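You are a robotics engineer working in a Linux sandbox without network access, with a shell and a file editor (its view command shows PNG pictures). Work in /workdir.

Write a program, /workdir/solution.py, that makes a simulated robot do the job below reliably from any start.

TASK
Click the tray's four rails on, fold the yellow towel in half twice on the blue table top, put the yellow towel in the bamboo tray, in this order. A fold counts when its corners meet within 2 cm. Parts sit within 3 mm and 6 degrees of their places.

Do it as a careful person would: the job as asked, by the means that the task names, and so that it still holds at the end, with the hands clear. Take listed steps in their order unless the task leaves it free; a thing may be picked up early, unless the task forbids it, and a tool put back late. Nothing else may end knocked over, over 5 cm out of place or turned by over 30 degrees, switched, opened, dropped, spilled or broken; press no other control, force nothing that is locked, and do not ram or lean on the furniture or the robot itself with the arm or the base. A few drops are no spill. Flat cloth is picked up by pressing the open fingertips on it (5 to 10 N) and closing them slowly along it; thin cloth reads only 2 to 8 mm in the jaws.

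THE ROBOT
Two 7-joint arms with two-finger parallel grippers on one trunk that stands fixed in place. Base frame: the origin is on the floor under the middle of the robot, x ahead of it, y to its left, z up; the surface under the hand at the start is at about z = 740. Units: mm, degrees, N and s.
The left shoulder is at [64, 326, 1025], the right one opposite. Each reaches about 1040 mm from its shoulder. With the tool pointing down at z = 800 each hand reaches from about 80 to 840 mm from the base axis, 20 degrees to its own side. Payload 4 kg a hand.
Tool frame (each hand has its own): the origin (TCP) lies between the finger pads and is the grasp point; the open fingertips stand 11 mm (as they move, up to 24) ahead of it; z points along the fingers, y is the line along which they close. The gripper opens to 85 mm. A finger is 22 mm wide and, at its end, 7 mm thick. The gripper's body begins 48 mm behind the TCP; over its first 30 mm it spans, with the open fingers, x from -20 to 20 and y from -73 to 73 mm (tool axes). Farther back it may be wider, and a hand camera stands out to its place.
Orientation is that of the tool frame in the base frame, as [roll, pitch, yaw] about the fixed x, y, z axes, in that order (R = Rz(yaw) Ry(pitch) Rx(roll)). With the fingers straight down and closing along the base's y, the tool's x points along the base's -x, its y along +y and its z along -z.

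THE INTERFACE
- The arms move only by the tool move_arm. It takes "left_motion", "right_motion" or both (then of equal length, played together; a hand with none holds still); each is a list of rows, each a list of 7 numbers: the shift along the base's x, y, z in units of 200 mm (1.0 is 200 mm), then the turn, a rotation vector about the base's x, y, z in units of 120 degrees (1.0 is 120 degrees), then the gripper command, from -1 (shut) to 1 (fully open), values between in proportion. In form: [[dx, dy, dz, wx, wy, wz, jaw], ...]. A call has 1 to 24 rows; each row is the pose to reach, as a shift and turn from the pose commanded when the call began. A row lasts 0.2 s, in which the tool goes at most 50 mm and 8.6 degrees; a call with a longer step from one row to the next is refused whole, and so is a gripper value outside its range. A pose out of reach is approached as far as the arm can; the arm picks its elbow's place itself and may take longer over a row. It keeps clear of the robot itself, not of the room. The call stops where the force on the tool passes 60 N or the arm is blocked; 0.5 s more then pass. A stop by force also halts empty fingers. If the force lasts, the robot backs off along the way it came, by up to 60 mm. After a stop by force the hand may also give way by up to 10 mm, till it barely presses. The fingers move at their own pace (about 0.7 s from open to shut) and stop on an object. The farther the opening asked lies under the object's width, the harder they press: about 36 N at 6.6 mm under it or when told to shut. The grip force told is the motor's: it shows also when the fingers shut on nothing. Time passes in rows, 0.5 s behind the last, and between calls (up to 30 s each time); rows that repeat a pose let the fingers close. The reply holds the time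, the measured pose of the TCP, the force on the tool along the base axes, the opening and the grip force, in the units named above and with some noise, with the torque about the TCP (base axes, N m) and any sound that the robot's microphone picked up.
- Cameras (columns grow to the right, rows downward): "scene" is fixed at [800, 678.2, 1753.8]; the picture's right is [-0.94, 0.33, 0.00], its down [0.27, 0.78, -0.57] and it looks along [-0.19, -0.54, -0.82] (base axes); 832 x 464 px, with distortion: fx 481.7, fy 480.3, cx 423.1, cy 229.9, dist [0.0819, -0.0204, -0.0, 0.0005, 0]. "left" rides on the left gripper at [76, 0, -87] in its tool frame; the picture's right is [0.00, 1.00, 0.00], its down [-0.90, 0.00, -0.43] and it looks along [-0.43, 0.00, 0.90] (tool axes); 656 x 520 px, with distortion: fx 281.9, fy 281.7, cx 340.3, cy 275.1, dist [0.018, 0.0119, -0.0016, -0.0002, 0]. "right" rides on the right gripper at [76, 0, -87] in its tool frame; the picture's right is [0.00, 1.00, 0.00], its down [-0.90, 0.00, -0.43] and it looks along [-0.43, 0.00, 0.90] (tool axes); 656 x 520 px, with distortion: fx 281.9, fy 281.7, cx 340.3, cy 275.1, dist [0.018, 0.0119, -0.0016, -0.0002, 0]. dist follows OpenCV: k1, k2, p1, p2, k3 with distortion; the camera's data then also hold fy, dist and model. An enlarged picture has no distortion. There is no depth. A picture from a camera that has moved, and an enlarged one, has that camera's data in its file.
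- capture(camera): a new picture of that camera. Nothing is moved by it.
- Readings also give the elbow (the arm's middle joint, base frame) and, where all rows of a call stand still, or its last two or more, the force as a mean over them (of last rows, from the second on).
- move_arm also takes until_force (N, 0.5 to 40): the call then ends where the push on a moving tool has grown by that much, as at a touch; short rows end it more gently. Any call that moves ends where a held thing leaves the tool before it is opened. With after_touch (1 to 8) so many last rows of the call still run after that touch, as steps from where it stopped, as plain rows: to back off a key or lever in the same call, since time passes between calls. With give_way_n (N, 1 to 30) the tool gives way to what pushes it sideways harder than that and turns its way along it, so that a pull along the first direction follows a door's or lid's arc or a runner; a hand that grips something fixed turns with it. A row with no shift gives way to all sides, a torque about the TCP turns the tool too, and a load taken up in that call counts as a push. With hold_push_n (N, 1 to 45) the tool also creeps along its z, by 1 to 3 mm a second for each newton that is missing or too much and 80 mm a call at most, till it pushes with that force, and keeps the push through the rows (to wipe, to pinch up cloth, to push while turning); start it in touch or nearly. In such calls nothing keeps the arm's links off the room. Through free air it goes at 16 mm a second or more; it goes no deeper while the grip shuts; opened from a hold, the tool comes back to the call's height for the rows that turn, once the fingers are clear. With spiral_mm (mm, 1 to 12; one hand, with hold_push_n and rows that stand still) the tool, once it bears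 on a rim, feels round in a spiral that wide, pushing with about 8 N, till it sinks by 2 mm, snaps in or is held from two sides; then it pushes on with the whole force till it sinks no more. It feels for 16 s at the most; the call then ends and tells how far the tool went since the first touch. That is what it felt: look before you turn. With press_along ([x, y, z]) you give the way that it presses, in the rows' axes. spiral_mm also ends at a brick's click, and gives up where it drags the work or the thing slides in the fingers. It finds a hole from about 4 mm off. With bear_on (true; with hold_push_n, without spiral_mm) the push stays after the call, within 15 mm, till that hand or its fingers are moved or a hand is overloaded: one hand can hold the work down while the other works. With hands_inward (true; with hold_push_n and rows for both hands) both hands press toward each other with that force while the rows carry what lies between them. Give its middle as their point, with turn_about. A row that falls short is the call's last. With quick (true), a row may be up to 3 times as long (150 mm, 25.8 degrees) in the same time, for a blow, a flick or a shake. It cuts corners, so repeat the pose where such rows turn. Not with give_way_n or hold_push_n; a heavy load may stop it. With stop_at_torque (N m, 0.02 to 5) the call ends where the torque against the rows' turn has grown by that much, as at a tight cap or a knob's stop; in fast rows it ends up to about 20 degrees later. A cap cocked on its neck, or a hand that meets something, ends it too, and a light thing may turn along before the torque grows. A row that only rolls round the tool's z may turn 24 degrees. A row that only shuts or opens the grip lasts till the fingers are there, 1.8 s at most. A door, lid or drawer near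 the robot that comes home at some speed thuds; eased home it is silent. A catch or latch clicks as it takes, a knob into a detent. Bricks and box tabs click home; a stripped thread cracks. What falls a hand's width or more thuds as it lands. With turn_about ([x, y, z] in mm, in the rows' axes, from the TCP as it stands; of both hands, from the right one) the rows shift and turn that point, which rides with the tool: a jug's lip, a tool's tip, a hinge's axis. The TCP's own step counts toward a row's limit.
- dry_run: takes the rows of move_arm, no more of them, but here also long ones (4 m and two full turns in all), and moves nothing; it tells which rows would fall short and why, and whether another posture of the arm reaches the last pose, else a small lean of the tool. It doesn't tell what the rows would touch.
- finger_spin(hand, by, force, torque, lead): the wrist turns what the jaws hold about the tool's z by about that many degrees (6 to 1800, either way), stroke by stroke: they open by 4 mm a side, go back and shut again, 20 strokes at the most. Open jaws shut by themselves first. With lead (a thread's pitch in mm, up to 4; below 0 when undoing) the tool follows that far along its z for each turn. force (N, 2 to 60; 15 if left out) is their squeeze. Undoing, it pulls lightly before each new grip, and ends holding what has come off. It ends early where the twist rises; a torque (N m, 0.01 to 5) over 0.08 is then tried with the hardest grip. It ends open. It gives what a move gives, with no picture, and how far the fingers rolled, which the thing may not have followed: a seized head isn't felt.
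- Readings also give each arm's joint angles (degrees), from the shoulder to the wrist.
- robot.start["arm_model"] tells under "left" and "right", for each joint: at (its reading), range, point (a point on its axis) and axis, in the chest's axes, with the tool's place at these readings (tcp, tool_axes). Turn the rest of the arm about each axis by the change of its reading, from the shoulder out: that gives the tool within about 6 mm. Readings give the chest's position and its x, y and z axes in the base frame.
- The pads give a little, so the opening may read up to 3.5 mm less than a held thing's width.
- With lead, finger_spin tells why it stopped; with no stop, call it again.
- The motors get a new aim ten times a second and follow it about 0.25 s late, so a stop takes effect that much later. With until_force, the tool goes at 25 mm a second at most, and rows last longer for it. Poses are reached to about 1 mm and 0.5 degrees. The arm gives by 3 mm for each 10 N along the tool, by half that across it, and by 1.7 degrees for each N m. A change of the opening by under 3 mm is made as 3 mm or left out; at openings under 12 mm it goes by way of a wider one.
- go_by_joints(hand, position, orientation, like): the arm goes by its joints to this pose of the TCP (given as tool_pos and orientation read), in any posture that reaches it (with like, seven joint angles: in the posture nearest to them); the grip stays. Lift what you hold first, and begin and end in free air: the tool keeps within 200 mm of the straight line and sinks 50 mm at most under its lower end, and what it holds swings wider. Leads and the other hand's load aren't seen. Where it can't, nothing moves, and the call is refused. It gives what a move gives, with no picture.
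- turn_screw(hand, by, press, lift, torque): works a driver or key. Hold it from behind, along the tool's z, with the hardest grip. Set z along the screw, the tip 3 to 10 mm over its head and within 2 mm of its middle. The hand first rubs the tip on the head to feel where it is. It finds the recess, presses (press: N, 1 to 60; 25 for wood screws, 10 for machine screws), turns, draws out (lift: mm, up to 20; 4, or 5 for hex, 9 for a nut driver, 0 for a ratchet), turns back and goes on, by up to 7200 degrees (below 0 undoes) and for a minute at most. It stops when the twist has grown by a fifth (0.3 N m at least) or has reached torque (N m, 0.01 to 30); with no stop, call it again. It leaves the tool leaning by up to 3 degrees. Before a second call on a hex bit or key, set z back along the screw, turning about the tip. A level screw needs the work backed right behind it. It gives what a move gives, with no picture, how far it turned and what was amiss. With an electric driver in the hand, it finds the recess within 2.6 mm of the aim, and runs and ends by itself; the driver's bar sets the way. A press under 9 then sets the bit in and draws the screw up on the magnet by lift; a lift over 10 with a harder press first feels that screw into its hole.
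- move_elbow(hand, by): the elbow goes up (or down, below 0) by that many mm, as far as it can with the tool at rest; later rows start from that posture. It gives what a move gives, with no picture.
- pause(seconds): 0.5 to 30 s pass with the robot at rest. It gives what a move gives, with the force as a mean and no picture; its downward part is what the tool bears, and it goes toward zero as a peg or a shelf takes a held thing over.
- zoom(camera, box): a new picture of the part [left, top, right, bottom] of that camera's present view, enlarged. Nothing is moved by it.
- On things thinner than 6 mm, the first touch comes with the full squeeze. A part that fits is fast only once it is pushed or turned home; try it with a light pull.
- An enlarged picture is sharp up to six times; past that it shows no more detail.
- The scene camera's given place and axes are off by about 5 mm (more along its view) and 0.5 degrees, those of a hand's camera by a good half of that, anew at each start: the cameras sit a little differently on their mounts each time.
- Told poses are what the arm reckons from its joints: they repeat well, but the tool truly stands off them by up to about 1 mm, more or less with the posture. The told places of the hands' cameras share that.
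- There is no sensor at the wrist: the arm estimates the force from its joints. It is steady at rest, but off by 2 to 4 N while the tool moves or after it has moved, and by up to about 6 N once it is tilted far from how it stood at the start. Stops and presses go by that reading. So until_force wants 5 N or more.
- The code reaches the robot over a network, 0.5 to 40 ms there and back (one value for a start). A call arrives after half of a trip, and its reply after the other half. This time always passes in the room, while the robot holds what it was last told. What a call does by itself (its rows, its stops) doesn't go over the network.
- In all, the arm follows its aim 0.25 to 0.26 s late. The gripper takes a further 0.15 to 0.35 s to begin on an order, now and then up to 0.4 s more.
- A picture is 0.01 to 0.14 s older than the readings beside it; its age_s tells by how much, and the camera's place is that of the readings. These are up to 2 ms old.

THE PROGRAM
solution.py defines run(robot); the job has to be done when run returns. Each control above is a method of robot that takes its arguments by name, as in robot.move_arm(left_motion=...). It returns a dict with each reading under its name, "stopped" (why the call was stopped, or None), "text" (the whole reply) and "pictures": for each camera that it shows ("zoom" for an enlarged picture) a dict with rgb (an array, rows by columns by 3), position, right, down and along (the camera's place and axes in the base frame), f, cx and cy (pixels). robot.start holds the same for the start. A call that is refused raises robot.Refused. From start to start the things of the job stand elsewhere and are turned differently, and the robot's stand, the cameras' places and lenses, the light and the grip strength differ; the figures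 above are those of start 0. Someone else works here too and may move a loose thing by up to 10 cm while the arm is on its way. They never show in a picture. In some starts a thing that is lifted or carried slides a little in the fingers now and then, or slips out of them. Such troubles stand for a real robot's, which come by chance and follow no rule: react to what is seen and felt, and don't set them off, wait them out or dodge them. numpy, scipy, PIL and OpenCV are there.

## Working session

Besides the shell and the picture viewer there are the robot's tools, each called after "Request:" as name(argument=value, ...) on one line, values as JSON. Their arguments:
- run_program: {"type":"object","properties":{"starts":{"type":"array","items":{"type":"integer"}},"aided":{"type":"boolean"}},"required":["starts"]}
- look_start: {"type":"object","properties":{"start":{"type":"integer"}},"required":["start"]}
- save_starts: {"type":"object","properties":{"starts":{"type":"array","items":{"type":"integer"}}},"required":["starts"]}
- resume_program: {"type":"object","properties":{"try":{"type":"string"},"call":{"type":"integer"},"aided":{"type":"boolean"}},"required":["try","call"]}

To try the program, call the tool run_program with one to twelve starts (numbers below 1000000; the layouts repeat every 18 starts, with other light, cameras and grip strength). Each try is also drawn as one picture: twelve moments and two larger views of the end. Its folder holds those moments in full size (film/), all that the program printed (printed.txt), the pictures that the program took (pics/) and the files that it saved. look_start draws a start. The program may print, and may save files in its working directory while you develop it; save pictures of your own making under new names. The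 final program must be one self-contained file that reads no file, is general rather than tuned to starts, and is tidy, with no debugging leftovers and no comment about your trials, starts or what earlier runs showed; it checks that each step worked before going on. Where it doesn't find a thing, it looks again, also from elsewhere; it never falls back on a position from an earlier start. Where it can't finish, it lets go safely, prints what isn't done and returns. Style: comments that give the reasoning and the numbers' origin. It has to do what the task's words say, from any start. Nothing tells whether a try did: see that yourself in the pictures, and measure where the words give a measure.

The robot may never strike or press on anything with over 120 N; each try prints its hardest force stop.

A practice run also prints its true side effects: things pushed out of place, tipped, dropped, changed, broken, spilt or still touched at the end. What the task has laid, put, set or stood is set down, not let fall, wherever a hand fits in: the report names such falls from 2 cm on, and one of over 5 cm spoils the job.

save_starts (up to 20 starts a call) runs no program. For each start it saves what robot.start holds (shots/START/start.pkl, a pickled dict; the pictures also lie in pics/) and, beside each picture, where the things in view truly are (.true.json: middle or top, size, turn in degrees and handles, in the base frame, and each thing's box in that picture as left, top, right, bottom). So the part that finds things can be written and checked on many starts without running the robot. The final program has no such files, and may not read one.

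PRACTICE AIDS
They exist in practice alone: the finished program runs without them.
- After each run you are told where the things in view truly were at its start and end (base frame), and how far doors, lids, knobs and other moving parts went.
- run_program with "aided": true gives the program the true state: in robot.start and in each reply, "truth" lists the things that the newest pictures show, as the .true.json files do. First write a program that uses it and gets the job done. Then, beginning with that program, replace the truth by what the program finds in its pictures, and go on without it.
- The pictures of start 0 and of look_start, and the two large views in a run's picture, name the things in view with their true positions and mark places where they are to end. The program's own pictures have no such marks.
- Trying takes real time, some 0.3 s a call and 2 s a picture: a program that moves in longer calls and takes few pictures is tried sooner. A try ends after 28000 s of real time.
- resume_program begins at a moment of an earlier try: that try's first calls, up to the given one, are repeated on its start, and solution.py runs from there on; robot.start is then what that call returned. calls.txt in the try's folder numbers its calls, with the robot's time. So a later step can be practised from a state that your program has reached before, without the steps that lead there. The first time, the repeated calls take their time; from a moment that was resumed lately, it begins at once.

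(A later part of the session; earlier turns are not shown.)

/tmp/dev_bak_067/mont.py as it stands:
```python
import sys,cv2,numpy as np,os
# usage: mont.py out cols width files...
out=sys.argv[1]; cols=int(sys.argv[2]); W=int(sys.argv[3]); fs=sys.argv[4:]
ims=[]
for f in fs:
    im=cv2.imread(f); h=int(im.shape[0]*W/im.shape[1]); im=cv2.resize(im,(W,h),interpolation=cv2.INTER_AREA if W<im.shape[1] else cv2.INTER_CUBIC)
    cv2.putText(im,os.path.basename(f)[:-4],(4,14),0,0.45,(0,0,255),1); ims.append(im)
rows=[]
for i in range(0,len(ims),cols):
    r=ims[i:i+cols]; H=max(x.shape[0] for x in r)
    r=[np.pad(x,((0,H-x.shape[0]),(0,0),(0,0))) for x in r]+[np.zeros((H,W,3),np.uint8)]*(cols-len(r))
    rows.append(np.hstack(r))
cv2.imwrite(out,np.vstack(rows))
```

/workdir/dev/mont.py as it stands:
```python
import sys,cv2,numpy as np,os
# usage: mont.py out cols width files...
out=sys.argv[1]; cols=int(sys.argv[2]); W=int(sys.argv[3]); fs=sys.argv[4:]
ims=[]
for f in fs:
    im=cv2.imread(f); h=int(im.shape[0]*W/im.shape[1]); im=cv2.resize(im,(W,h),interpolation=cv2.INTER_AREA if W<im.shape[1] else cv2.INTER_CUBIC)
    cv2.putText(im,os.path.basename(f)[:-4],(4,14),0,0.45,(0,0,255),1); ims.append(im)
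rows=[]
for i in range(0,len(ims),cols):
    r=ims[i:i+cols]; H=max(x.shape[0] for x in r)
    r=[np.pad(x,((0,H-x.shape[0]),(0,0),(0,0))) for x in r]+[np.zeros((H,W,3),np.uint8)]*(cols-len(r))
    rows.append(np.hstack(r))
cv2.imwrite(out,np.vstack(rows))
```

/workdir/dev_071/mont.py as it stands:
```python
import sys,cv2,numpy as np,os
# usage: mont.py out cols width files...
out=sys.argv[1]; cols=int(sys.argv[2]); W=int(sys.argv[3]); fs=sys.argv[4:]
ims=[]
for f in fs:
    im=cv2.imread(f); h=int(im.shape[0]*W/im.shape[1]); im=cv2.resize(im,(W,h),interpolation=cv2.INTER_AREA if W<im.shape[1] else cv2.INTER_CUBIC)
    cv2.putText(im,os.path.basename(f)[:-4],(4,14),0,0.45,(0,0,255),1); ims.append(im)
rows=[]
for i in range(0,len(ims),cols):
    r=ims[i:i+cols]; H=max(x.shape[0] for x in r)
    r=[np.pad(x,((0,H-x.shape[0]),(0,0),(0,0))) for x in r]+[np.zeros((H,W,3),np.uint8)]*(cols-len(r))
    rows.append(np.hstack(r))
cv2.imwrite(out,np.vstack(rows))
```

Request:
run_program(starts=[129,132,133,134,135,139,130,136,131,137,138,140], aided=true)

```text
start 129: the program ran to its end; ended at 814 s after 583 calls; force stops 0; side effects: none; picture: runs/073_start129/film.png
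truly, at the start (base frame, mm): bamboo tray middle [583.0, -395.0, 758.0], turned -64.0 degrees; long tray rail middle [475.0, 307.0, 747.0], turned 85.0 degrees; long tray rail middle [472.0, 237.0, 747.0], turned 95.0 degrees; short tray rail middle [566.0, 83.0, 747.0], turned 173.0 degrees; short tray rail middle [612.0, 166.0, 747.0], turned -168.0 degrees; yellow towel middle [569.0, -91.0, 760.0], its own corners [[508.0, 9.0, 741.0], [505.0, -134.0, 741.0], [683.0, -153.0, 741.0], [629.0, 37.0, 741.0]], 22% lying open; blue table top top [621.0, -115.0, 740.0], turned 90.0 degrees; bamboo tray top [583.0, -395.0, 748.0], turned 116.0 degrees
truly, at the end (base frame, mm): bamboo tray middle [598.0, -408.0, 758.0], turned -71.0 degrees; long tray rail middle [564.0, -308.0, 779.0], turned 109.0 degrees; long tray rail middle [632.0, -508.0, 779.0], turned 109.0 degrees; short tray rail middle [733.0, -362.0, 779.0], turned -71.0 degrees; short tray rail middle [463.0, -454.0, 779.0], turned -71.0 degrees; yellow towel middle [612.0, 27.0, 745.0], its own corners [[425.0, 194.0, 741.0], [634.0, -194.0, 755.0], [704.0, -195.0, 741.0], [711.0, 250.0, 741.0]], 59% lying open; blue table top top [621.0, -115.0, 740.0], turned 90.0 degrees; bamboo tray top [598.0, -408.0, 748.0], turned 109.0 degrees; cutlery holder middle [558.0, 460.0, 784.0], turned -90.0 degrees; cutlery divider middle [461.0, 460.0, 795.0], turned -90.0 degrees; glass prong middle [579.0, 545.0, 801.0], turned -90.0 degrees; divider packing middle [443.0, 460.0, 752.0], turned -90.0 degrees; glass prong middle [535.0, 545.0, 801.0], turned -90.0 degrees; cutlery divider middle [425.0, 460.0, 795.0], turned -90.0 degrees; prong packing middle [513.0, 545.0, 753.0], turned -90.0 degrees; glass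 prong middle [491.0, 545.0, 801.0], turned -90.0 degrees
Trying again, because stopped in row 5 (left hand): the held thing left the tool
Trying again, because stopped in row 3 (left hand): the held thing left the tool

start 132: the program ran to its end; ended at 876 s after 625 calls; force stops 1, the hardest at 62 N; side effects: none; picture: runs/073_start132/film.png
truly, at the start (base frame, mm): bamboo tray middle [626.0, -293.0, 758.0], turned -28.0 degrees; long tray rail middle [453.0, 408.0, 753.0], turned -92.0 degrees; long tray rail middle [520.0, 298.0, 753.0], turned -101.0 degrees; short tray rail middle [525.0, 214.0, 747.0], turned 7.0 degrees; short tray rail middle [437.0, 31.0, 747.0], turned -98.0 degrees; yellow towel middle [569.0, 9.0, 760.0], its own corners [[508.0, 109.0, 741.0], [505.0, -34.0, 741.0], [683.0, -53.0, 741.0], [629.0, 137.0, 741.0]], 22% lying open; blue table top top [621.0, -15.0, 740.0], turned 90.0 degrees; bamboo tray top [626.0, -293.0, 748.0], turned 152.0 degrees
truly, at the end (base frame, mm): bamboo tray middle [600.0, -339.0, 758.0], turned -88.0 degrees; long tray rail middle [596.0, -234.0, 779.0], turned 92.0 degrees; long tray rail middle [603.0, -445.0, 779.0], turned -88.0 degrees; short tray rail middle [457.0, -344.0, 779.0], turned -88.0 degrees; short tray rail middle [743.0, -335.0, 779.0], turned -88.0 degrees; yellow towel middle [643.0, 52.0, 749.0], its own corners [[618.0, 298.0, 741.0], [574.0, -150.0, 760.0], [703.0, -192.0, 741.0], [680.0, 230.0, 741.0]], 41% lying open; blue table top top [621.0, -15.0, 740.0], turned 90.0 degrees; bamboo tray top [600.0, -339.0, 748.0], turned 92.0 degrees; cutlery holder middle [558.0, 560.0, 784.0], turned -90.0 degrees; cutlery divider middle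 [461.0, 560.0, 795.0], turned -90.0 degrees; divider packing middle [443.0, 560.0, 752.0], turned -90.0 degrees; cutlery divider middle [425.0, 560.0, 795.0], turned -90.0 degrees; glass prong middle [579.0, 645.0, 801.0], turned -90.0 degrees; glass prong middle [535.0, 645.0, 801.0], turned -90.0 degrees; prong packing middle [513.0, 645.0, 753.0], turned -90.0 degrees; glass prong middle [491.0, 645.0, 801.0], turned -90.0 degrees
Trying again, because stopped in row 8 (right hand): the force on the tool passed its limit at 62 N (the readings are from after the stop) (hand on the other arm)

start 133: the program ran to its end; ended at 886 s after 636 calls; force stops 0; side effects: none; picture: runs/073_start133/film.png
truly, at the start (base frame, mm): bamboo tray middle [660.0, -311.0, 758.0], turned 83.0 degrees; long tray rail middle [577.0, 399.0, 747.0], turned 109.0 degrees; long tray rail middle [623.0, 313.0, 753.0], turned -92.0 degrees; short tray rail middle [718.0, 141.0, 747.0], turned -23.0 degrees; short tray rail middle [431.0, 84.0, 747.0], turned -107.0 degrees; yellow towel middle [619.0, -41.0, 760.0], its own corners [[558.0, 59.0, 741.0], [555.0, -84.0, 741.0], [733.0, -103.0, 741.0], [679.0, 87.0, 741.0]], 22% lying open; blue table top top [670.0, -65.0, 740.0], turned 90.0 degrees; bamboo tray top [660.0, -311.0, 748.0], turned -97.0 degrees; cutlery divider middle [475.0, 510.0, 795.0], turned -90.0 degrees; cutlery divider middle [511.0, 510.0, 795.0], turned -90.0 degrees; divider packing middle [493.0, 510.0, 752.0], turned -90.0 degrees; cutlery holder middle [608.0, 510.0, 784.0], turned -90.0 degrees; drain bung middle [413.0, 510.0, 751.0], turned -90.0 degrees; glass prong middle [497.0, 595.0, 801.0], turned -90.0 degrees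; glass prong middle [541.0, 595.0, 801.0], turned -90.0 degrees; glass prong middle [585.0, 595.0, 801.0], turned -90.0 degrees
truly, at the end (base frame, mm): bamboo tray middle [585.0, -342.0, 758.0], turned 91.0 degrees; long tray rail middle [583.0, -236.0, 779.0], turned 91.0 degrees; long tray rail middle [587.0, -448.0, 779.0], turned -89.0 degrees; short tray rail middle [442.0, -345.0, 779.0], turned 91.0 degrees; short tray rail middle [728.0, -340.0, 779.0], turned 91.0 degrees; yellow towel middle [542.0, -13.0, 742.0], its own corners [[381.0, 96.0, 744.0], [391.0, -198.0, 741.0], [706.0, -192.0, 741.0], [693.0, 102.0, 742.0]], 66% lying open; blue table top top [670.0, -65.0, 740.0], turned 90.0 degrees; bamboo tray top [585.0, -342.0, 748.0], turned -89.0 degrees
Trying again, because the fingers missed the cloth

start 134: the program ran to its end; ended at 753 s after 560 calls; force stops 2, the hardest at 64 N; side effects: none; picture: runs/073_start134/film.png
truly, at the start (base frame, mm): bamboo tray middle [572.0, -396.0, 758.0], turned -126.0 degrees; long tray rail middle [524.0, 323.0, 753.0], turned -92.0 degrees; long tray rail middle [477.0, 240.0, 753.0], turned -66.0 degrees; short tray rail middle [619.0, 120.0, 747.0], turned 33.0 degrees; short tray rail middle [432.0, 80.0, 747.0], turned -118.0 degrees; yellow towel middle [569.0, -91.0, 760.0], its own corners [[508.0, 9.0, 741.0], [505.0, -134.0, 741.0], [683.0, -153.0, 741.0], [629.0, 37.0, 741.0]], 22% lying open; blue table top top [621.0, -115.0, 740.0], turned 90.0 degrees; bamboo tray top [572.0, -396.0, 748.0], turned 54.0 degrees
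truly, at the end (base frame, mm): bamboo tray middle [574.0, -352.0, 758.0], turned -93.0 degrees; long tray rail middle [569.0, -458.0, 779.0], turned -93.0 degrees; long tray rail middle [579.0, -247.0, 779.0], turned -93.0 degrees; short tray rail middle [431.0, -346.0, 779.0], turned 87.0 degrees; short tray rail middle [717.0, -359.0, 779.0], turned 87.0 degrees; yellow towel middle [644.0, 33.0, 746.0], its own corners [[581.0, 254.0, 746.0], [655.0, -165.0, 743.0], [646.0, -196.0, 741.0], [707.0, 251.0, 741.0]], 36% lying open; blue table top top [621.0, -115.0, 740.0], turned 90.0 degrees; bamboo tray top [574.0, -352.0, 748.0], turned 87.0 degrees; cutlery holder middle [558.0, 460.0, 784.0], turned -90.0 degrees; cutlery divider middle [461.0, 460.0, 795.0], turned -90.0 degrees; glass prong middle [579.0, 545.0, 801.0], turned -90.0 degrees; cutlery divider middle [425.0, 460.0, 795.0], turned -90.0 degrees; glass prong middle [535.0, 545.0, 801.0], turned -90.0 degrees; divider packing middle [443.0, 460.0, 752.0], turned -90.0 degrees; glass prong middle [491.0, 545.0, 801.0], turned -90.0 degrees; prong packing middle [513.0, 545.0, 753.0], turned -90.0 degrees
Trying again, because stopped in row 9 (right hand): the force on the tool passed its limit at 64 N (the readings are from after the stop) (hand on the other arm)
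Trying again, because stopped in row 10 (right hand): the force on the tool passed its limit at 60 N (the readings are from after the stop) (hand on the other arm)
Trying again, because the fingers missed the cloth
Trying again, because the fingers missed the cloth

start 135: the program ran to its end; ended at 875 s after 614 calls; force stops 0; side effects: none; picture: runs/073_start135/film.png
truly, at the start (base frame, mm): bamboo tray middle [503.0, -351.0, 758.0], turned 10.0 degrees; long tray rail middle [504.0, 406.0, 747.0], turned 133.0 degrees; long tray rail middle [407.0, 265.0, 753.0], turned -82.0 degrees; short tray rail middle [533.0, 175.0, 747.0], turned -145.0 degrees; short tray rail middle [322.0, 39.0, 747.0], turned 93.0 degrees; yellow towel middle [519.0, -41.0, 760.0], its own corners [[458.0, 59.0, 741.0], [455.0, -84.0, 741.0], [633.0, -103.0, 741.0], [579.0, 87.0, 741.0]], 22% lying open; blue table top top [571.0, -65.0, 740.0], turned 90.0 degrees; bamboo tray top [503.0, -351.0, 748.0], turned -170.0 degrees; cutlery divider middle [411.0, 510.0, 795.0], turned -90.0 degrees; cutlery holder middle [508.0, 510.0, 784.0], turned -90.0 degrees; cutlery divider middle [375.0, 510.0, 795.0], turned -90.0 degrees; divider packing middle [393.0, 510.0, 752.0], turned -90.0 degrees; drain bung middle [313.0, 510.0, 751.0], turned -90.0 degrees; glass prong middle [485.0, 595.0, 801.0], turned -90.0 degrees; glass prong middle [529.0, 595.0, 801.0], turned -90.0 degrees; glass prong middle [441.0, 595.0, 801.0], turned -90.0 degrees
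truly, at the end (base frame, mm): bamboo tray middle [503.0, -347.0, 758.0], turned 89.0 degrees; long tray rail middle [505.0, -241.0, 779.0], turned 89.0 degrees; long tray rail middle [501.0, -453.0, 779.0], turned -91.0 degrees; short tray rail middle [360.0, -344.0, 779.0], turned 89.0 degrees; short tray rail middle [646.0, -350.0, 779.0], turned 89.0 degrees; yellow towel middle [523.0, 199.0, 750.0], its own corners [[380.0, 271.0, 743.0], [435.0, 180.0, 741.0], [599.0, 56.0, 741.0], [649.0, 262.0, 751.0]], 35% lying open; blue table top top [571.0, -65.0, 740.0], turned 90.0 degrees; bamboo tray top [503.0, -347.0, 748.0], turned -91.0 degrees; cutlery holder middle [508.0, 510.0, 784.0], turned -90.0 degrees; cutlery divider middle [411.0, 510.0, 795.0], turned -90.0 degrees; divider packing middle [393.0, 510.0, 752.0], turned -90.0 degrees; cutlery divider middle [375.0, 510.0, 795.0], turned -90.0 degrees; glass prong middle [485.0, 595.0, 801.0], turned -90.0 degrees; prong packing middle [463.0, 595.0, 753.0], turned -90.0 degrees
Trying again, because the fingers missed the cloth
Trying again, because the fingers missed the cloth

start 139: the program ran to its end; ended at 908 s after 646 calls; force stops 0; side effects: none; picture: runs/073_start139/film.png
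truly, at the start (base frame, mm): bamboo tray middle [532.0, -330.0, 758.0], turned -119.0 degrees; long tray rail middle [451.0, 317.0, 753.0], turned -79.0 degrees; long tray rail middle [489.0, 421.0, 747.0], turned -76.0 degrees; short tray rail middle [467.0, 174.0, 747.0], turned -77.0 degrees; short tray rail middle [358.0, 92.0, 747.0], turned -113.0 degrees; yellow towel middle [519.0, -41.0, 760.0], its own corners [[458.0, 59.0, 741.0], [455.0, -84.0, 741.0], [633.0, -103.0, 741.0], [579.0, 87.0, 741.0]], 22% lying open; blue table top top [571.0, -65.0, 740.0], turned 90.0 degrees; bamboo tray top [532.0, -330.0, 748.0], turned 61.0 degrees; cutlery divider middle [411.0, 510.0, 795.0], turned -90.0 degrees; cutlery divider middle [375.0, 510.0, 795.0], turned -90.0 degrees
truly, at the end (base frame, mm): bamboo tray middle [528.0, -348.0, 758.0], turned -91.0 degrees; long tray rail middle [530.0, -242.0, 779.0], turned -91.0 degrees; long tray rail middle [527.0, -454.0, 779.0], turned 89.0 degrees; short tray rail middle [385.0, -346.0, 779.0], turned 89.0 degrees; short tray rail middle [671.0, -349.0, 779.0], turned 89.0 degrees; yellow towel middle [546.0, -26.0, 742.0], its own corners [[390.0, 57.0, 748.0], [390.0, -197.0, 741.0], [702.0, -194.0, 741.0], [695.0, 72.0, 751.0]], 61% lying open; blue table top top [571.0, -65.0, 740.0], turned 90.0 degrees; bamboo tray top [528.0, -348.0, 748.0], turned 89.0 degrees
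Trying again, because the jaws missed the rail
Trying again, because stopped in row 5 (left hand): the held thing left the tool
Trying again, because stopped in row 4 (left hand): the arm was blocked (hand on the other arm)

start 130: the program ran to its end; ended at 853 s after 608 calls; force stops 0; side effects: none; picture: runs/073_start130/film.png
truly, at the start (base frame, mm): bamboo tray middle [512.0, -312.0, 758.0], turned 3.0 degrees; long tray rail middle [482.0, 395.0, 747.0], turned 107.0 degrees; long tray rail middle [533.0, 244.0, 753.0], turned -112.0 degrees; short tray rail middle [371.0, 232.0, 747.0], turned 120.0 degrees; short tray rail middle [347.0, 37.0, 747.0], turned 144.0 degrees; yellow towel middle [583.0, -52.0, 760.0], its own corners [[569.0, 58.0, 741.0], [505.0, -73.0, 746.0], [659.0, -181.0, 741.0], [694.0, 24.0, 748.0]], 21% lying open; bamboo tray top [512.0, -312.0, 748.0], turned -177.0 degrees; cutlery holder middle [508.0, 510.0, 784.0], turned -90.0 degrees; cutlery divider middle [411.0, 510.0, 795.0], turned -90.0 degrees; cutlery divider middle [375.0, 510.0, 795.0], turned -90.0 degrees; divider packing middle [393.0, 510.0, 752.0], turned -90.0 degrees
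truly, at the end (base frame, mm): bamboo tray middle [514.0, -345.0, 758.0], turned 89.0 degrees; long tray rail middle [516.0, -239.0, 779.0], turned 89.0 degrees; long tray rail middle [513.0, -451.0, 779.0], turned -91.0 degrees; short tray rail middle [371.0, -343.0, 779.0], turned 89.0 degrees; short tray rail middle [657.0, -347.0, 779.0], turned 89.0 degrees; yellow towel middle [541.0, 207.0, 748.0], its own corners [[328.0, 250.0, 742.0], [607.0, 49.0, 741.0], [689.0, 183.0, 742.0], [578.0, 233.0, 745.0]], 38% lying open; blue table top top [571.0, -65.0, 740.0], turned 90.0 degrees; bamboo tray top [514.0, -345.0, 748.0], turned -91.0 degrees; cutlery holder middle [508.0, 510.0, 784.0], turned -90.0 degrees; cutlery divider middle [411.0, 510.0, 795.0], turned -90.0 degrees; glass prong middle [529.0, 595.0, 801.0], turned -90.0 degrees; divider packing middle [393.0, 510.0, 752.0], turned -90.0 degrees; glass prong middle [485.0, 595.0, 801.0], turned -90.0 degrees; cutlery divider middle [375.0, 510.0, 795.0], turned -90.0 degrees; prong packing middle [463.0, 595.0, 753.0], turned -90.0 degrees; glass prong middle [441.0, 595.0, 801.0], turned -90.0 degrees
Trying again, because the jaws missed the rail
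Trying again, because stopped in row 10 (right hand): the arm was blocked (hand on the other arm)

start 136: the program ran to its end; ended at 572 s after 418 calls; force stops 0; side effects: none; picture: runs/073_start136/film.png
truly, at the start (base frame, mm): bamboo tray middle [428.0, -419.0, 758.0], turned 112.0 degrees; long tray rail middle [351.0, 402.0, 747.0], turned 72.0 degrees; long tray rail middle [606.0, 278.0, 747.0], turned -16.0 degrees; short tray rail middle [321.0, 299.0, 753.0], turned 19.0 degrees; short tray rail middle [368.0, 159.0, 747.0], turned -171.0 degrees; yellow towel middle [517.0, 4.0, 760.0], its own corners [[454.0, 113.0, 741.0], [449.0, -36.0, 741.0], [605.0, -86.0, 741.0], [612.0, 114.0, 741.0]], 23% lying open; blue table top top [521.0, -15.0, 740.0], turned 90.0 degrees; bamboo tray top [428.0, -419.0, 748.0], turned -68.0 degrees
truly, at the end (base frame, mm): bamboo tray middle [570.0, -200.0, 758.0], turned 178.0 degrees; long tray rail middle [464.0, -197.0, 779.0], turned 178.0 degrees; long tray rail middle [676.0, -203.0, 779.0], turned 178.0 degrees; short tray rail middle [566.0, -343.0, 779.0], turned -2.0 degrees; short tray rail middle [574.0, -57.0, 779.0], turned -2.0 degrees; yellow towel middle [559.0, -205.0, 752.0], its own corners [[622.0, -312.0, 759.0], [622.0, -322.0, 754.0], [621.0, -327.0, 751.0], [608.0, -321.0, 749.0]], 26% lying open; blue table top top [521.0, -15.0, 740.0], turned 90.0 degrees; bamboo tray top [570.0, -200.0, 748.0], turned -2.0 degrees; cutlery divider middle [361.0, 560.0, 795.0], turned -90.0 degrees; cutlery divider middle [325.0, 560.0, 795.0], turned -90.0 degrees; cutlery holder middle [458.0, 560.0, 784.0], turned -90.0 degrees; divider packing middle [343.0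, 560.0, 752.0], turned -90.0 degrees; glass prong middle [391.0, 645.0, 801.0], turned -90.0 degrees; glass prong middle [435.0, 645.0, 801.0], turned -90.0 degrees; glass prong middle [347.0, 645.0, 801.0], turned -90.0 degrees; drain bung middle [263.0, 560.0, 751.0], turned -90.0 degrees
Trying again, because the jaws missed the rail

start 131: the program ran to its end; ended at 536 s after 394 calls; force stops 0; side effects: none; picture: runs/073_start131/film.png
truly, at the start (base frame, mm): bamboo tray middle [506.0, -350.0, 758.0], turned 103.0 degrees; long tray rail middle [622.0, 274.0, 747.0], turned 29.0 degrees; long tray rail middle [426.0, 283.0, 747.0], turned 95.0 degrees; short tray rail middle [355.0, 33.0, 747.0], turned 132.0 degrees; short tray rail middle [373.0, 180.0, 747.0], turned 45.0 degrees; yellow towel middle [532.0, -32.0, 758.0], its own corners [[454.0, 70.0, 741.0], [464.0, -67.0, 741.0], [639.0, -98.0, 744.0], [579.0, 85.0, 741.0]], 24% lying open; blue table top top [571.0, -65.0, 740.0], turned 90.0 degrees; bamboo tray top [506.0, -350.0, 748.0], turned -77.0 degrees
truly, at the end (base frame, mm): bamboo tray middle [505.0, -340.0, 758.0], turned 92.0 degrees; long tray rail middle [509.0, -446.0, 779.0], turned 92.0 degrees; long tray rail middle [502.0, -234.0, 779.0], turned 92.0 degrees; short tray rail middle [648.0, -335.0, 779.0], turned -88.0 degrees; short tray rail middle [362.0, -344.0, 779.0], turned -88.0 degrees; yellow towel middle [504.0, 83.0, 744.0], its own corners [[505.0, -51.0, 743.0], [531.0, -36.0, 750.0], [515.0, -51.0, 744.0], [514.0, -51.0, 742.0]], 27% lying open; blue table top top [571.0, -65.0, 740.0], turned 90.0 degrees; bamboo tray top [505.0, -340.0, 748.0], turned -88.0 degrees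; cutlery holder middle [508.0, 510.0, 784.0], turned -90.0 degrees; cutlery divider middle [375.0, 510.0, 795.0], turned -90.0 degrees; divider packing middle [393.0, 510.0, 752.0], turned -90.0 degrees
Trying again, because the jaws missed the rail

start 137: the program ran to its end; ended at 514 s after 375 calls; force stops 0; side effects: none; picture: runs/073_start137/film.png
truly, at the start (base frame, mm): bamboo tray middle [520.0, -415.0, 758.0], turned -2.0 degrees; long tray rail middle [541.0, 249.0, 747.0], turned -80.0 degrees; long tray rail middle [360.0, 151.0, 747.0], turned 20.0 degrees; short tray rail middle [346.0, -116.0, 747.0], turned 114.0 degrees; short tray rail middle [521.0, 133.0, 747.0], turned -135.0 degrees; yellow towel middle [561.0, -128.0, 758.0], its own corners [[501.0, -35.0, 741.0], [494.0, -181.0, 744.0], [658.0, -221.0, 742.0], [645.0, -12.0, 746.0]], 22% lying open; bamboo tray top [520.0, -415.0, 748.0], turned 178.0 degrees; cutlery holder middle [508.0, 410.0, 784.0], turned -90.0 degrees; cutlery divider middle [411.0, 410.0, 795.0], turned -90.0 degrees; cutlery divider middle [375.0, 410.0, 795.0], turned -90.0 degrees; divider packing middle [393.0, 410.0, 752.0], turned -90.0 degrees; glass prong middle [529.0, 495.0, 801.0], turned -90.0 degrees; glass prong middle [485.0, 495.0, 801.0], turned -90.0 degrees; glass prong middle [441.0, 495.0, 801.0], turned -90.0 degrees; drain bung middle [313.0, 410.0, 751.0], turned -90.0 degrees; glass prong middle [397.0, 495.0, 801.0], turned -90.0 degrees
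truly, at the end (base frame, mm): bamboo tray middle [449.0, -296.0, 758.0], turned -2.0 degrees; long tray rail middle [343.0, -292.0, 779.0], turned -2.0 degrees; long tray rail middle [555.0, -300.0, 779.0], turned -2.0 degrees; short tray rail middle [444.0, -439.0, 779.0], turned -2.0 degrees; short tray rail middle [455.0, -153.0, 779.0], turned -2.0 degrees; yellow towel middle [438.0, -295.0, 753.0], its own corners [[503.0, -413.0, 759.0], [515.0, -409.0, 755.0], [516.0, -399.0, 751.0], [517.0, -393.0, 750.0]], 26% lying open; blue table top top [571.0, -165.0, 740.0], turned 90.0 degrees; bamboo tray top [449.0, -296.0, 748.0], turned 178.0 degrees; cutlery divider middle [411.0, 410.0, 795.0], turned -90.0 degrees; cutlery divider middle [375.0, 410.0, 795.0], turned -90.0 degrees; glass prong middle [397.0, 495.0, 801.0], turned -90.0 degrees; glass prong middle [441.0, 495.0, 801.0], turned -90.0 degrees; glass prong middle [485.0, 495.0, 801.0], turned -90.0 degrees; cutlery holder middle [508.0, 410.0, 784.0], turned -90.0 degrees; divider packing middle [393.0, 410.0, 752.0], turned -90.0 degrees; glass prong middle [529.0, 495.0, 801.0], turned -90.0 degrees

start 138: the program ran to its end; ended at 655 s after 486 calls; force stops 0; side effects: none; picture: runs/073_start138/film.png
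truly, at the start (base frame, mm): bamboo tray middle [557.0, -399.0, 758.0], turned 103.0 degrees; long tray rail middle [626.0, 284.0, 753.0], turned -67.0 degrees; long tray rail middle [563.0, 366.0, 747.0], turned 90.0 degrees; short tray rail middle [606.0, 68.0, 747.0], turned -179.0 degrees; short tray rail middle [468.0, 121.0, 747.0], turned -110.0 degrees; yellow towel middle [626.0, -103.0, 759.0], its own corners [[580.0, 7.0, 741.0], [550.0, -140.0, 741.0], [728.0, -201.0, 741.0], [721.0, -1.0, 741.0]], 22% lying open; blue table top top [621.0, -115.0, 740.0], turned 90.0 degrees; bamboo tray top [557.0, -399.0, 748.0], turned -77.0 degrees
truly, at the end (base frame, mm): bamboo tray middle [571.0, -199.0, 758.0], turned 180.0 degrees; long tray rail middle [465.0, -199.0, 779.0], turned -1.0 degrees; long tray rail middle [677.0, -200.0, 779.0], turned 179.0 degrees; short tray rail middle [572.0, -56.0, 779.0], turned 0.0 degrees; short tray rail middle [569.0, -342.0, 779.0], turned 0.0 degrees; yellow towel middle [553.0, -206.0, 753.0], its own corners [[625.0, -311.0, 756.0], [622.0, -315.0, 754.0], [614.0, -325.0, 749.0], [597.0, -325.0, 749.0]], 26% lying open; blue table top top [621.0, -115.0, 740.0], turned 90.0 degrees; bamboo tray top [571.0, -199.0, 748.0], turned 0.0 degrees; cutlery divider middle [425.0, 460.0, 795.0], turned -90.0 degrees; cutlery divider middle [461.0, 460.0, 795.0], turned -90.0 degrees; glass prong middle [447.0, 545.0, 801.0], turned -90.0 degrees; drain bung middle [363.0, 460.0, 751.0], turned -90.0 degrees; divider packing middle [443.0, 460.0, 752.0], turned -90.0 degrees; glass prong middle [491.0, 545.0, 801.0], turned -90.0 degrees; cutlery holder middle [558.0, 460.0, 784.0], turned -90.0 degrees; glass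 prong middle [535.0, 545.0, 801.0], turned -90.0 degrees

start 140: the program ran to its end; ended at 758 s after 548 calls; force stops 0; side effects: none; picture: runs/073_start140/film.png
truly, at the start (base frame, mm): bamboo tray middle [529.0, -338.0, 758.0], turned 18.0 degrees; long tray rail middle [498.0, 481.0, 747.0], turned -86.0 degrees; long tray rail middle [644.0, 413.0, 747.0], turned -94.0 degrees; short tray rail middle [606.0, 290.0, 747.0], turned 129.0 degrees; short tray rail middle [439.0, 240.0, 747.0], turned -58.0 degrees; yellow towel middle [669.0, 73.0, 759.0], its own corners [[587.0, 170.0, 741.0], [620.0, 22.0, 741.0], [789.0, 17.0, 745.0], [742.0, 176.0, 761.0]], 22% lying open; blue table top top [671.0, 35.0, 740.0], turned 90.0 degrees; bamboo tray top [529.0, -338.0, 748.0], turned -162.0 degrees; cutlery divider middle [511.0, 610.0, 795.0], turned -90.0 degrees; cutlery divider middle [475.0, 610.0, 795.0], turned -90.0 degrees; cutlery holder middle [608.0, 610.0, 784.0], turned -90.0 degrees; divider packing middle [493.0, 610.0, 752.0], turned -90.0 degrees; drain bung middle [413.0, 610.0, 751.0], turned -90.0 degrees
truly, at the end (base frame, mm): bamboo tray middle [530.0, -351.0, 758.0], turned 88.0 degrees; long tray rail middle [526.0, -456.0, 779.0], turned 88.0 degrees; long tray rail middle [533.0, -245.0, 779.0], turned 88.0 degrees; short tray rail middle [387.0, -346.0, 779.0], turned 88.0 degrees; short tray rail middle [673.0, -355.0, 779.0], turned 88.0 degrees; yellow towel middle [576.0, -8.0, 744.0], its own corners [[496.0, 246.0, 741.0], [390.0, -193.0, 741.0], [696.0, -223.0, 741.0], [733.0, 52.0, 750.0]], 81% lying open; blue table top top [671.0, 35.0, 740.0], turned 90.0 degrees; bamboo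 tray top [530.0, -351.0, 748.0], turned -92.0 degrees
```

```bash
cd /workdir; python3 dev/an4.py 073; for s in 129 133 139; do echo == $s; grep -E "shake_out|see 0|shaken|unroll" runs/073_start$s/log.txt | cut -c1-200 | head -16; done
```

```text
start129  3 {'flat': 1, 'rl': -12.0, 'iron2': 1, 'slide_first': 0}
  FAILED <run_path>.Stuck: the towel would not lie flat
      C,S=spread(A); log('SPREAD',S.lengths,S.faults,S.skew)
start130  4 {'flat': 1, 'rl': 10.0, 'iron2': 0, 'slide_first': 1}
  ! again, because stopped in row 10 (right hand): the arm was blocked (hand on the other arm)
  FAILED <run_path>.Stuck: the towel would not lie flat
      C,S=spread(A); log('SPREAD',S.lengths,S.faults,S.skew)
start131  5 {'flat': 0, 'rl': 0, 'iron2': 1, 'slide_first': 1}
   403s] SPREAD [447.2 316.  449.3 311.4] [2.6 5.1 5.5 8.4] 15.2
  F1 (0.90 0.00)  (1.50 -2.50)
     P1 (-11  12) P2 ( 12   6) [322.  232.5 326.6 213. ] [ 5.1 13.9 13.9  6.4] 3.61
  ir P1 (-28  16) P2 (  5  10) [316.9 229.7 328.9 217.9] [ 4.5  7.3 11.2 10.2] 1.28 top  759 759 w5.70 84.8 w4.70 2.30
  FOLD2  MAX 31  P2t (  0   1) P1t ( -4   9) P1b ( 20  -8)  [160.  236.5 169.4 228.9] [ 6.2  2.9 10.7 10.7] 4.26
  ! ve     raise Mishap("a pose was out of reach") <run_path>.Mishap: a pose was out of reach 
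  FAILED <run_path>.Mishap: a pose was out of reach
start132  6 {'flat': 1, 'rl': -12.0, 'iron2': 0, 'slide_first': 0}
  ! ol passed its limit at 62 N (the readings are from after the stop) (hand on the other arm)
  FAILED <run_path>.Stuck: the towel would not lie flat
      C,S=spread(A); log('SPREAD',S.lengths,S.faults,S.skew)
start133  7 {'flat': 1, 'rl': 10.0, 'iron2': 1, 'slide_first': 0}
  ! [616 857s] PRINT Trying again, because the fingers missed the cloth
  FAILED <run_path>.Stuck: the towel would not lie flat
      C,S=spread(A); log('SPREAD',S.lengths,S.faults,S.skew)
start134  8 {'flat': 0, 'rl': 0, 'iron2': 0, 'slide_first': 0}
  ! ol passed its limit at 64 N (the readings are from after the stop) (hand on the other arm)
  ! ol passed its limit at 60 N (the readings are from after the stop) (hand on the other arm)
  ! [482 647s] PRINT Trying again, because the fingers missed the cloth
  ! [556 745s] PRINT Trying again, because the fingers missed the cloth
  FAILED <run_path>.Stuck: the towel would not lie flat
      C,S=spread(A); log('SPREAD',S.lengths,S.faults,S.skew)
start135  9 {'flat': 1, 'rl': -12.0, 'iron2': 1, 'slide_first': 0}
  ! [329 462s] PRINT Trying again, because the fingers missed the cloth
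  ! [417 582s] PRINT Trying again, because the fingers missed the cloth
  FAILED <run_path>.Stuck: the towel would not lie flat
      C,S=spread(A); log('SPREAD',S.lengths,S.faults,S.skew)
start136  10 {'flat': 1, 'rl': 10.0, 'iron2': 0, 'slide_first': 1}
   328s] SPREAD [453.4 310.3 446.5 315.2] [2.9 3.8 4.9 3.1] 9.34
  F1 (0.90 0.00)  (-1.50 -11.5) (0.87 -5.00)  (-2.50 2.50)
     P1 ( -2  12) P2 ( 15   3) [319.4 229.3 324.9 221.8] [ 7.6 10.7 10.7  7.6] 14.1
  ir P1 (-14  12) P2 (  7   3) [317.3 227.1 321.8 227.2] [8.3 5.8 6.7 8.3] 2.80 top  758 755 w5.20 84.7 w4.30 2.30
  FOLD2  MAX 17  P2t (  3   8) P1t (-10  11) P1b (  0   1)  [156.6 231.8 168.4 234.8] [4.4 9.9 9.9 9.4] 10.7
  SHIFTED MAX 17  P2t (  2   9) P1t (-10  11) P1b (  0   2)  [155.8 231.  168.6 236.2] [3.5 8.4 9.8 9.8] [650.7 169. w8.10 85.3 w3.50 4.10
  STOWED MAX 19  P2t (  6  13) P1t ( 15  -1) P1b (  5  -1)  [228.3 157.2 226.5 185.3] [12.8 12.8 16.4 16.4] [ 554.5
start137  11 {'flat': 0, 'rl': 0, 'iron2': 1, 'slide_first': 1}
   284s] SPREAD [447.5 307.2 449.4 309.8] [4.3 2.6 4.5 4.5] 8.25
  F1 (0.90 0.00)  (-9.50 -9.50) (0.85 0.00)  (-9.50 1.50) (0.83 5.50)  (-0.50 0.50)
     P1 (  0  14) P2 ( 14   7) [320.8 226.  327.1 220.9] [ 3.7 15.3 15.3  5.1] 1.79
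  ir P1 ( -6  16) P2 (  3   6) [320.2 225.7 322.2 228.1] [4.2 7.8 7.8 4.9] 6.17 top  758 758 w8.60 84.6 w5.50 2.30
  FOLD2  MAX 27  P2t (  8  -2) P1t (-11  14) P1b ( -8   1)  [162.8 233.2 166.4 247.1] [16.8  5.4  8.6 16.8] 5.10
  TAUT2  MAX 24  P2t (  8  -2) P1t (-12  10) P1b ( -8   0)  [160.8 229.5 166.7 248.3] [17.4  7.3 10.  17.4] 5.68 w10.1 10.5
  STOWED MAX 26  P2t (  6  -1) P1t (-14  13) P1b (-10   1)  [238.8 162.8 219.5 164. ] [11.9 11.9  4.6  3.8] [ 438.3
start138  12 {'flat': 1, 'rl': -12.0, 'iron2': 0, 'slide_first': 0}
   419s] SPREAD [441.2 311.6 456.3 315.1] [3.3 5.8 6.8 6.8] 13.4
  F1 (0.90 0.00)  (1.50 -13.5) (0.87 -7.50)  (-1.50 -1.50)
     P1 (  5   3) P2 (  7  -2) [324.9 226.  317.1 228.7] [3.9 3.9 5.1 5.1] 0.66
  ir P1 ( -2   3) P2 (  4  -1) [322.  227.4 315.1 228.2] [2.9 2.8 3.4 3.4] 0.62 top  755 750 w9.90 85.1 w4.00 2.30
  FOLD2  MAX 19  P2t (  3  11) P1t ( 12  -3) P1b (  3  -1)  [150.9 241.6 171.3 224.1] [ 6.  10.7 10.7  2.9] 10.4
  SHIFTED MAX 18  P2t (  1  11) P1t ( 13   0) P1b (  4   0)  [152.7 238.  169.4 224.9] [ 5.3 12.1 12.1  3.5] [651.2  w7.90 84.8 w3.30 4.00
  STOWED MAX 32  P2t (  0  17) P1t ( 14 -11) P1b ( 10  -8)  [219.8 154.2 222.6 171.3] [11.9 11.9  5.5 23.8] [ 551. 
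start139  13 {'flat': 1, 'rl': 10.0, 'iron2': 1, 'slide_first': 0}
  ! 8s] PRINT Trying again, because stopped in row 5 (left hand): the held thing left the tool
  ! g again, because stopped in row 4 (left hand): the arm was blocked (hand on the other arm)
  FAILED <run_path>.Stuck: the towel would not lie flat
      C,S=spread(A); log('SPREAD',S.lengths,S.faults,S.skew)
start140  14 {'flat': 0, 'rl': 0, 'iron2': 0, 'slide_first': 0}
  FAILED <run_path>.Stuck: the towel would not lie flat
      C,S=spread(A); log('SPREAD',S.lengths,S.faults,S.skew)
== 129
[202 279s] see 0.23 [[508,9,741],[505,-134,741],[683,-153,741],[629,37,741]] (143 179 198 124 238 211) 0.22 809
[216 298s] see 0.45 [[477,49,741],[503,-116,742],[706,-188,741],[694,199,741]] (167 215 387 264 330 368) 0.43 793
[228 315s] see 0.87 [[399,252,741],[403,-199,741],[655,-194,741],[705,200,741]] (451 252 397 310 514 500) 0.85 772
[242 332s] see 0.93 [[391,261,741],[404,-189,741],[690,-150,741],[704,253,741]] (450 289 403 313 508 534) 0.92 767
[254 362s]   shaken [[389,249,2],[406,-44,1],[710,-41,1],[703,233,24]] (293 304 275 315 433 407) w 1.90 1.90 tips [[660,183,16],[431,184,17]] top 31
[259 368s] < shake_out None side 1 [4.3 4.9 6.3 8.9] [417.7 319.1 435.2 292.3]
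[262 370s] see 0.66 [[389,251,742],[406,-44,741],[710,-41,741],[701,252,750]] (295 304 293 312 434 418) 0.64 760
[281 392s] see 0.67 [[392,109,742],[393,-192,741],[703,-197,741],[704,102,749]] (301 310 299 312 436 428) 0.66 760
[298 414s] see 0.68 [[392,257,742],[394,-45,741],[707,-48,741],[703,254,743]] (302 313 302 311 438 430) 0.65 760
[317 439s] see 0.68 [[389,108,742],[393,-193,741],[704,-196,741],[702,106,743]] (301 311 302 313 438 430) 0.66 760
[334 459s] see 0.68 [[390,256,742],[393,-45,741],[707,-46,741],[702,256,743]] (301 314 302 312 438 431) 0.66 760
[346 491s]   shaken [[389,242,21],[405,-39,1],[714,-26,1],[704,243,19]] (282 309 270 315 422 411) w 1.90 1.90 tips [[663,184,17],[433,183,16]] top 31
[351 497s] < shake_out None side 1 [6.3 6.3 8.6 2.9] [302.  319.7 299.8 314.2]
[354 500s] see 0.65 [[388,256,745],[405,-39,741],[714,-26,741],[703,244,759]] (296 309 271 316 431 411) 0.63 759
[373 525s] see 0.66 [[392,103,744],[391,-193,741],[703,-197,741],[706,74,760]] (296 312 272 316 432 413) 0.64 760
[390 545s] see 0.65 [[387,254,744],[408,-41,741],[722,-18,741],[700,248,752]] (296 315 267 313 432 411) 0.64 760
== 133
[228 314s] see 0.23 [[558,59,741],[555,-84,741],[733,-103,741],[679,87,741]] (143 179 198 124 238 211) 0.22 809
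[240 332s] see 0.45 [[492,45,741],[554,-79,741],[735,-185,741],[717,226,741]] (139 210 411 289 335 346) 0.44 797
[255 354s] see 0.69 [[389,250,741],[516,-56,741],[719,-146,741],[697,276,741]] (331 222 423 309 515 378) 0.67 782
[270 375s] see 0.85 [[353,197,741],[445,-197,741],[704,-188,741],[660,226,741]] (405 259 416 308 521 475) 0.82 769
[284 393s] see 0.94 [[390,270,741],[417,-168,741],[687,-168,741],[700,257,741]] (439 270 425 310 529 511) 0.92 757
[300 412s] see 0.96 [[388,248,741],[406,-203,741],[706,-179,741],[697,248,741]] (451 301 427 309 532 537) 0.95 759
[312 444s]   shaken [[389,240,2],[417,-59,1],[708,-24,1],[695,225,14]] (300 293 250 307 414 398) w 2.20 2.20 tips [[655,171,16],[433,175,17]] top 33
[317 450s] < shake_out None side 1 [ 3.   4.7  9.9 18.1] [431.6 311.5 431.  316.6]
[320 452s] see 0.63 [[389,240,741],[417,-59,741],[708,-24,741],[696,234,746]] (300 293 258 307 414 405) 0.62 760
[339 477s] see 0.64 [[399,108,741],[399,-196,741],[702,-181,741],[706,87,745]] (304 303 268 308 419 418) 0.62 760
[356 498s] see 0.68 [[391,254,742],[405,-52,742],[717,-43,741],[700,257,742]] (306 312 300 309 441 427) 0.66 759
[375 519s] see 0.68 [[396,112,742],[393,-195,741],[707,-199,741],[704,101,742]] (307 314 300 308 440 429) 0.66 759
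[392 540s] see 0.67 [[389,255,742],[406,-50,741],[720,-36,741],[697,264,742]] (305 314 301 308 441 428) 0.66 759
[404 574s]   shaken [[387,244,4],[415,-52,2],[715,-1,1],[698,253,11]] (297 304 255 311 409 416) w 2.50 2.20 tips [[664,187,15],[435,182,16]] top 34
[409 580s] < shake_out None side 1 [5.2 5.2 8.7 2.9] [296.1 318.4 303.1 315.2]
[412 582s] see 0.65 [[387,244,744],[415,-52,742],[715,-1,741],[698,256,747]] (297 304 258 311 409 418) 0.63 757
== 139
[229 304s] see 0.23 [[458,59,741],[455,-84,741],[633,-103,741],[579,87,741]] (143 179 198 124 238 211) 0.22 809
[241 322s] see 0.57 [[447,86,741],[464,-90,741],[699,-195,741],[692,225,741]] (177 257 420 282 377 389) 0.55 788
[253 339s] see 0.92 [[398,254,741],[403,-198,741],[687,-174,741],[709,223,741]] (452 285 398 313 516 520) 0.90 766
[266 354s] see 0.93 [[396,251,741],[424,-194,741],[715,-146,741],[709,249,741]] (446 295 395 313 509 527) 0.91 763
[278 382s]   shaken [[394,234,2],[439,-55,1],[720,1,2],[710,226,5]] (292 287 225 316 401 390) w 2.00 2.00 tips [[661,175,15],[441,176,17]] top 38
[283 387s] < shake_out None side 1 [ 3.   4.4  7.1 21.5] [419.  311.4 417.8 309.9]
[286 390s] see 0.61 [[394,236,742],[439,-55,741],[720,1,742],[710,233,743]] (294 287 232 316 402 395) 0.60 760
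[305 415s] see 0.62 [[406,98,742],[407,-201,741],[703,-172,741],[722,64,742]] (299 297 237 318 401 412) 0.61 760
[322 437s] see 0.62 [[387,255,742],[429,-41,741],[715,22,741],[704,261,742]] (299 293 239 317 402 408) 0.61 760
[341 462s] see 0.62 [[405,100,742],[410,-200,741],[703,-166,741],[720,71,742]] (300 295 238 316 399 412) 0.61 760
[358 486s] see 0.62 [[386,255,741],[428,-42,741],[712,22,741],[702,261,742]] (300 291 239 316 401 409) 0.61 760
[375 518s] see 0.53 [[373,184,748],[436,-50,741],[708,10,741],[684,209,753]] (242 279 201 312 378 359) 0.53 761
[394 542s] see 0.56 [[385,42,748],[415,-207,741],[705,-160,741],[699,39,752]] (251 294 199 314 378 376) 0.54 760
[411 564s] see 0.56 [[385,240,746],[415,-12,741],[706,42,741],[697,243,748]] (254 296 201 312 377 380) 0.55 761
[430 588s] see 0.56 [[399,56,746],[411,-199,741],[705,-164,741],[712,34,748]] (255 296 198 314 377 381) 0.55 760
[447 611s] see 0.56 [[385,237,748],[427,-17,741],[713,47,741],[699,245,749]] (258 293 199 314 379 378) 0.54 759
```

```bash
cd /workdir; ls runs/073_start129/c*.png | head -8; python3 dev/mont.py pics/m.png 4 380 $(ls runs/073_start129/c*.png | sed -n 3,6p) $(ls runs/073_start133/c*.png | sed -n 5,8p) $(ls runs/073_start139/c*.png | sed -n 3,6p)
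```

```text
runs/073_start129/c202.png
runs/073_start129/c216.png
runs/073_start129/c228.png
runs/073_start129/c242.png
runs/073_start129/c262.png
runs/073_start129/c281.png
runs/073_start129/c298.png
runs/073_start129/c317.png
```

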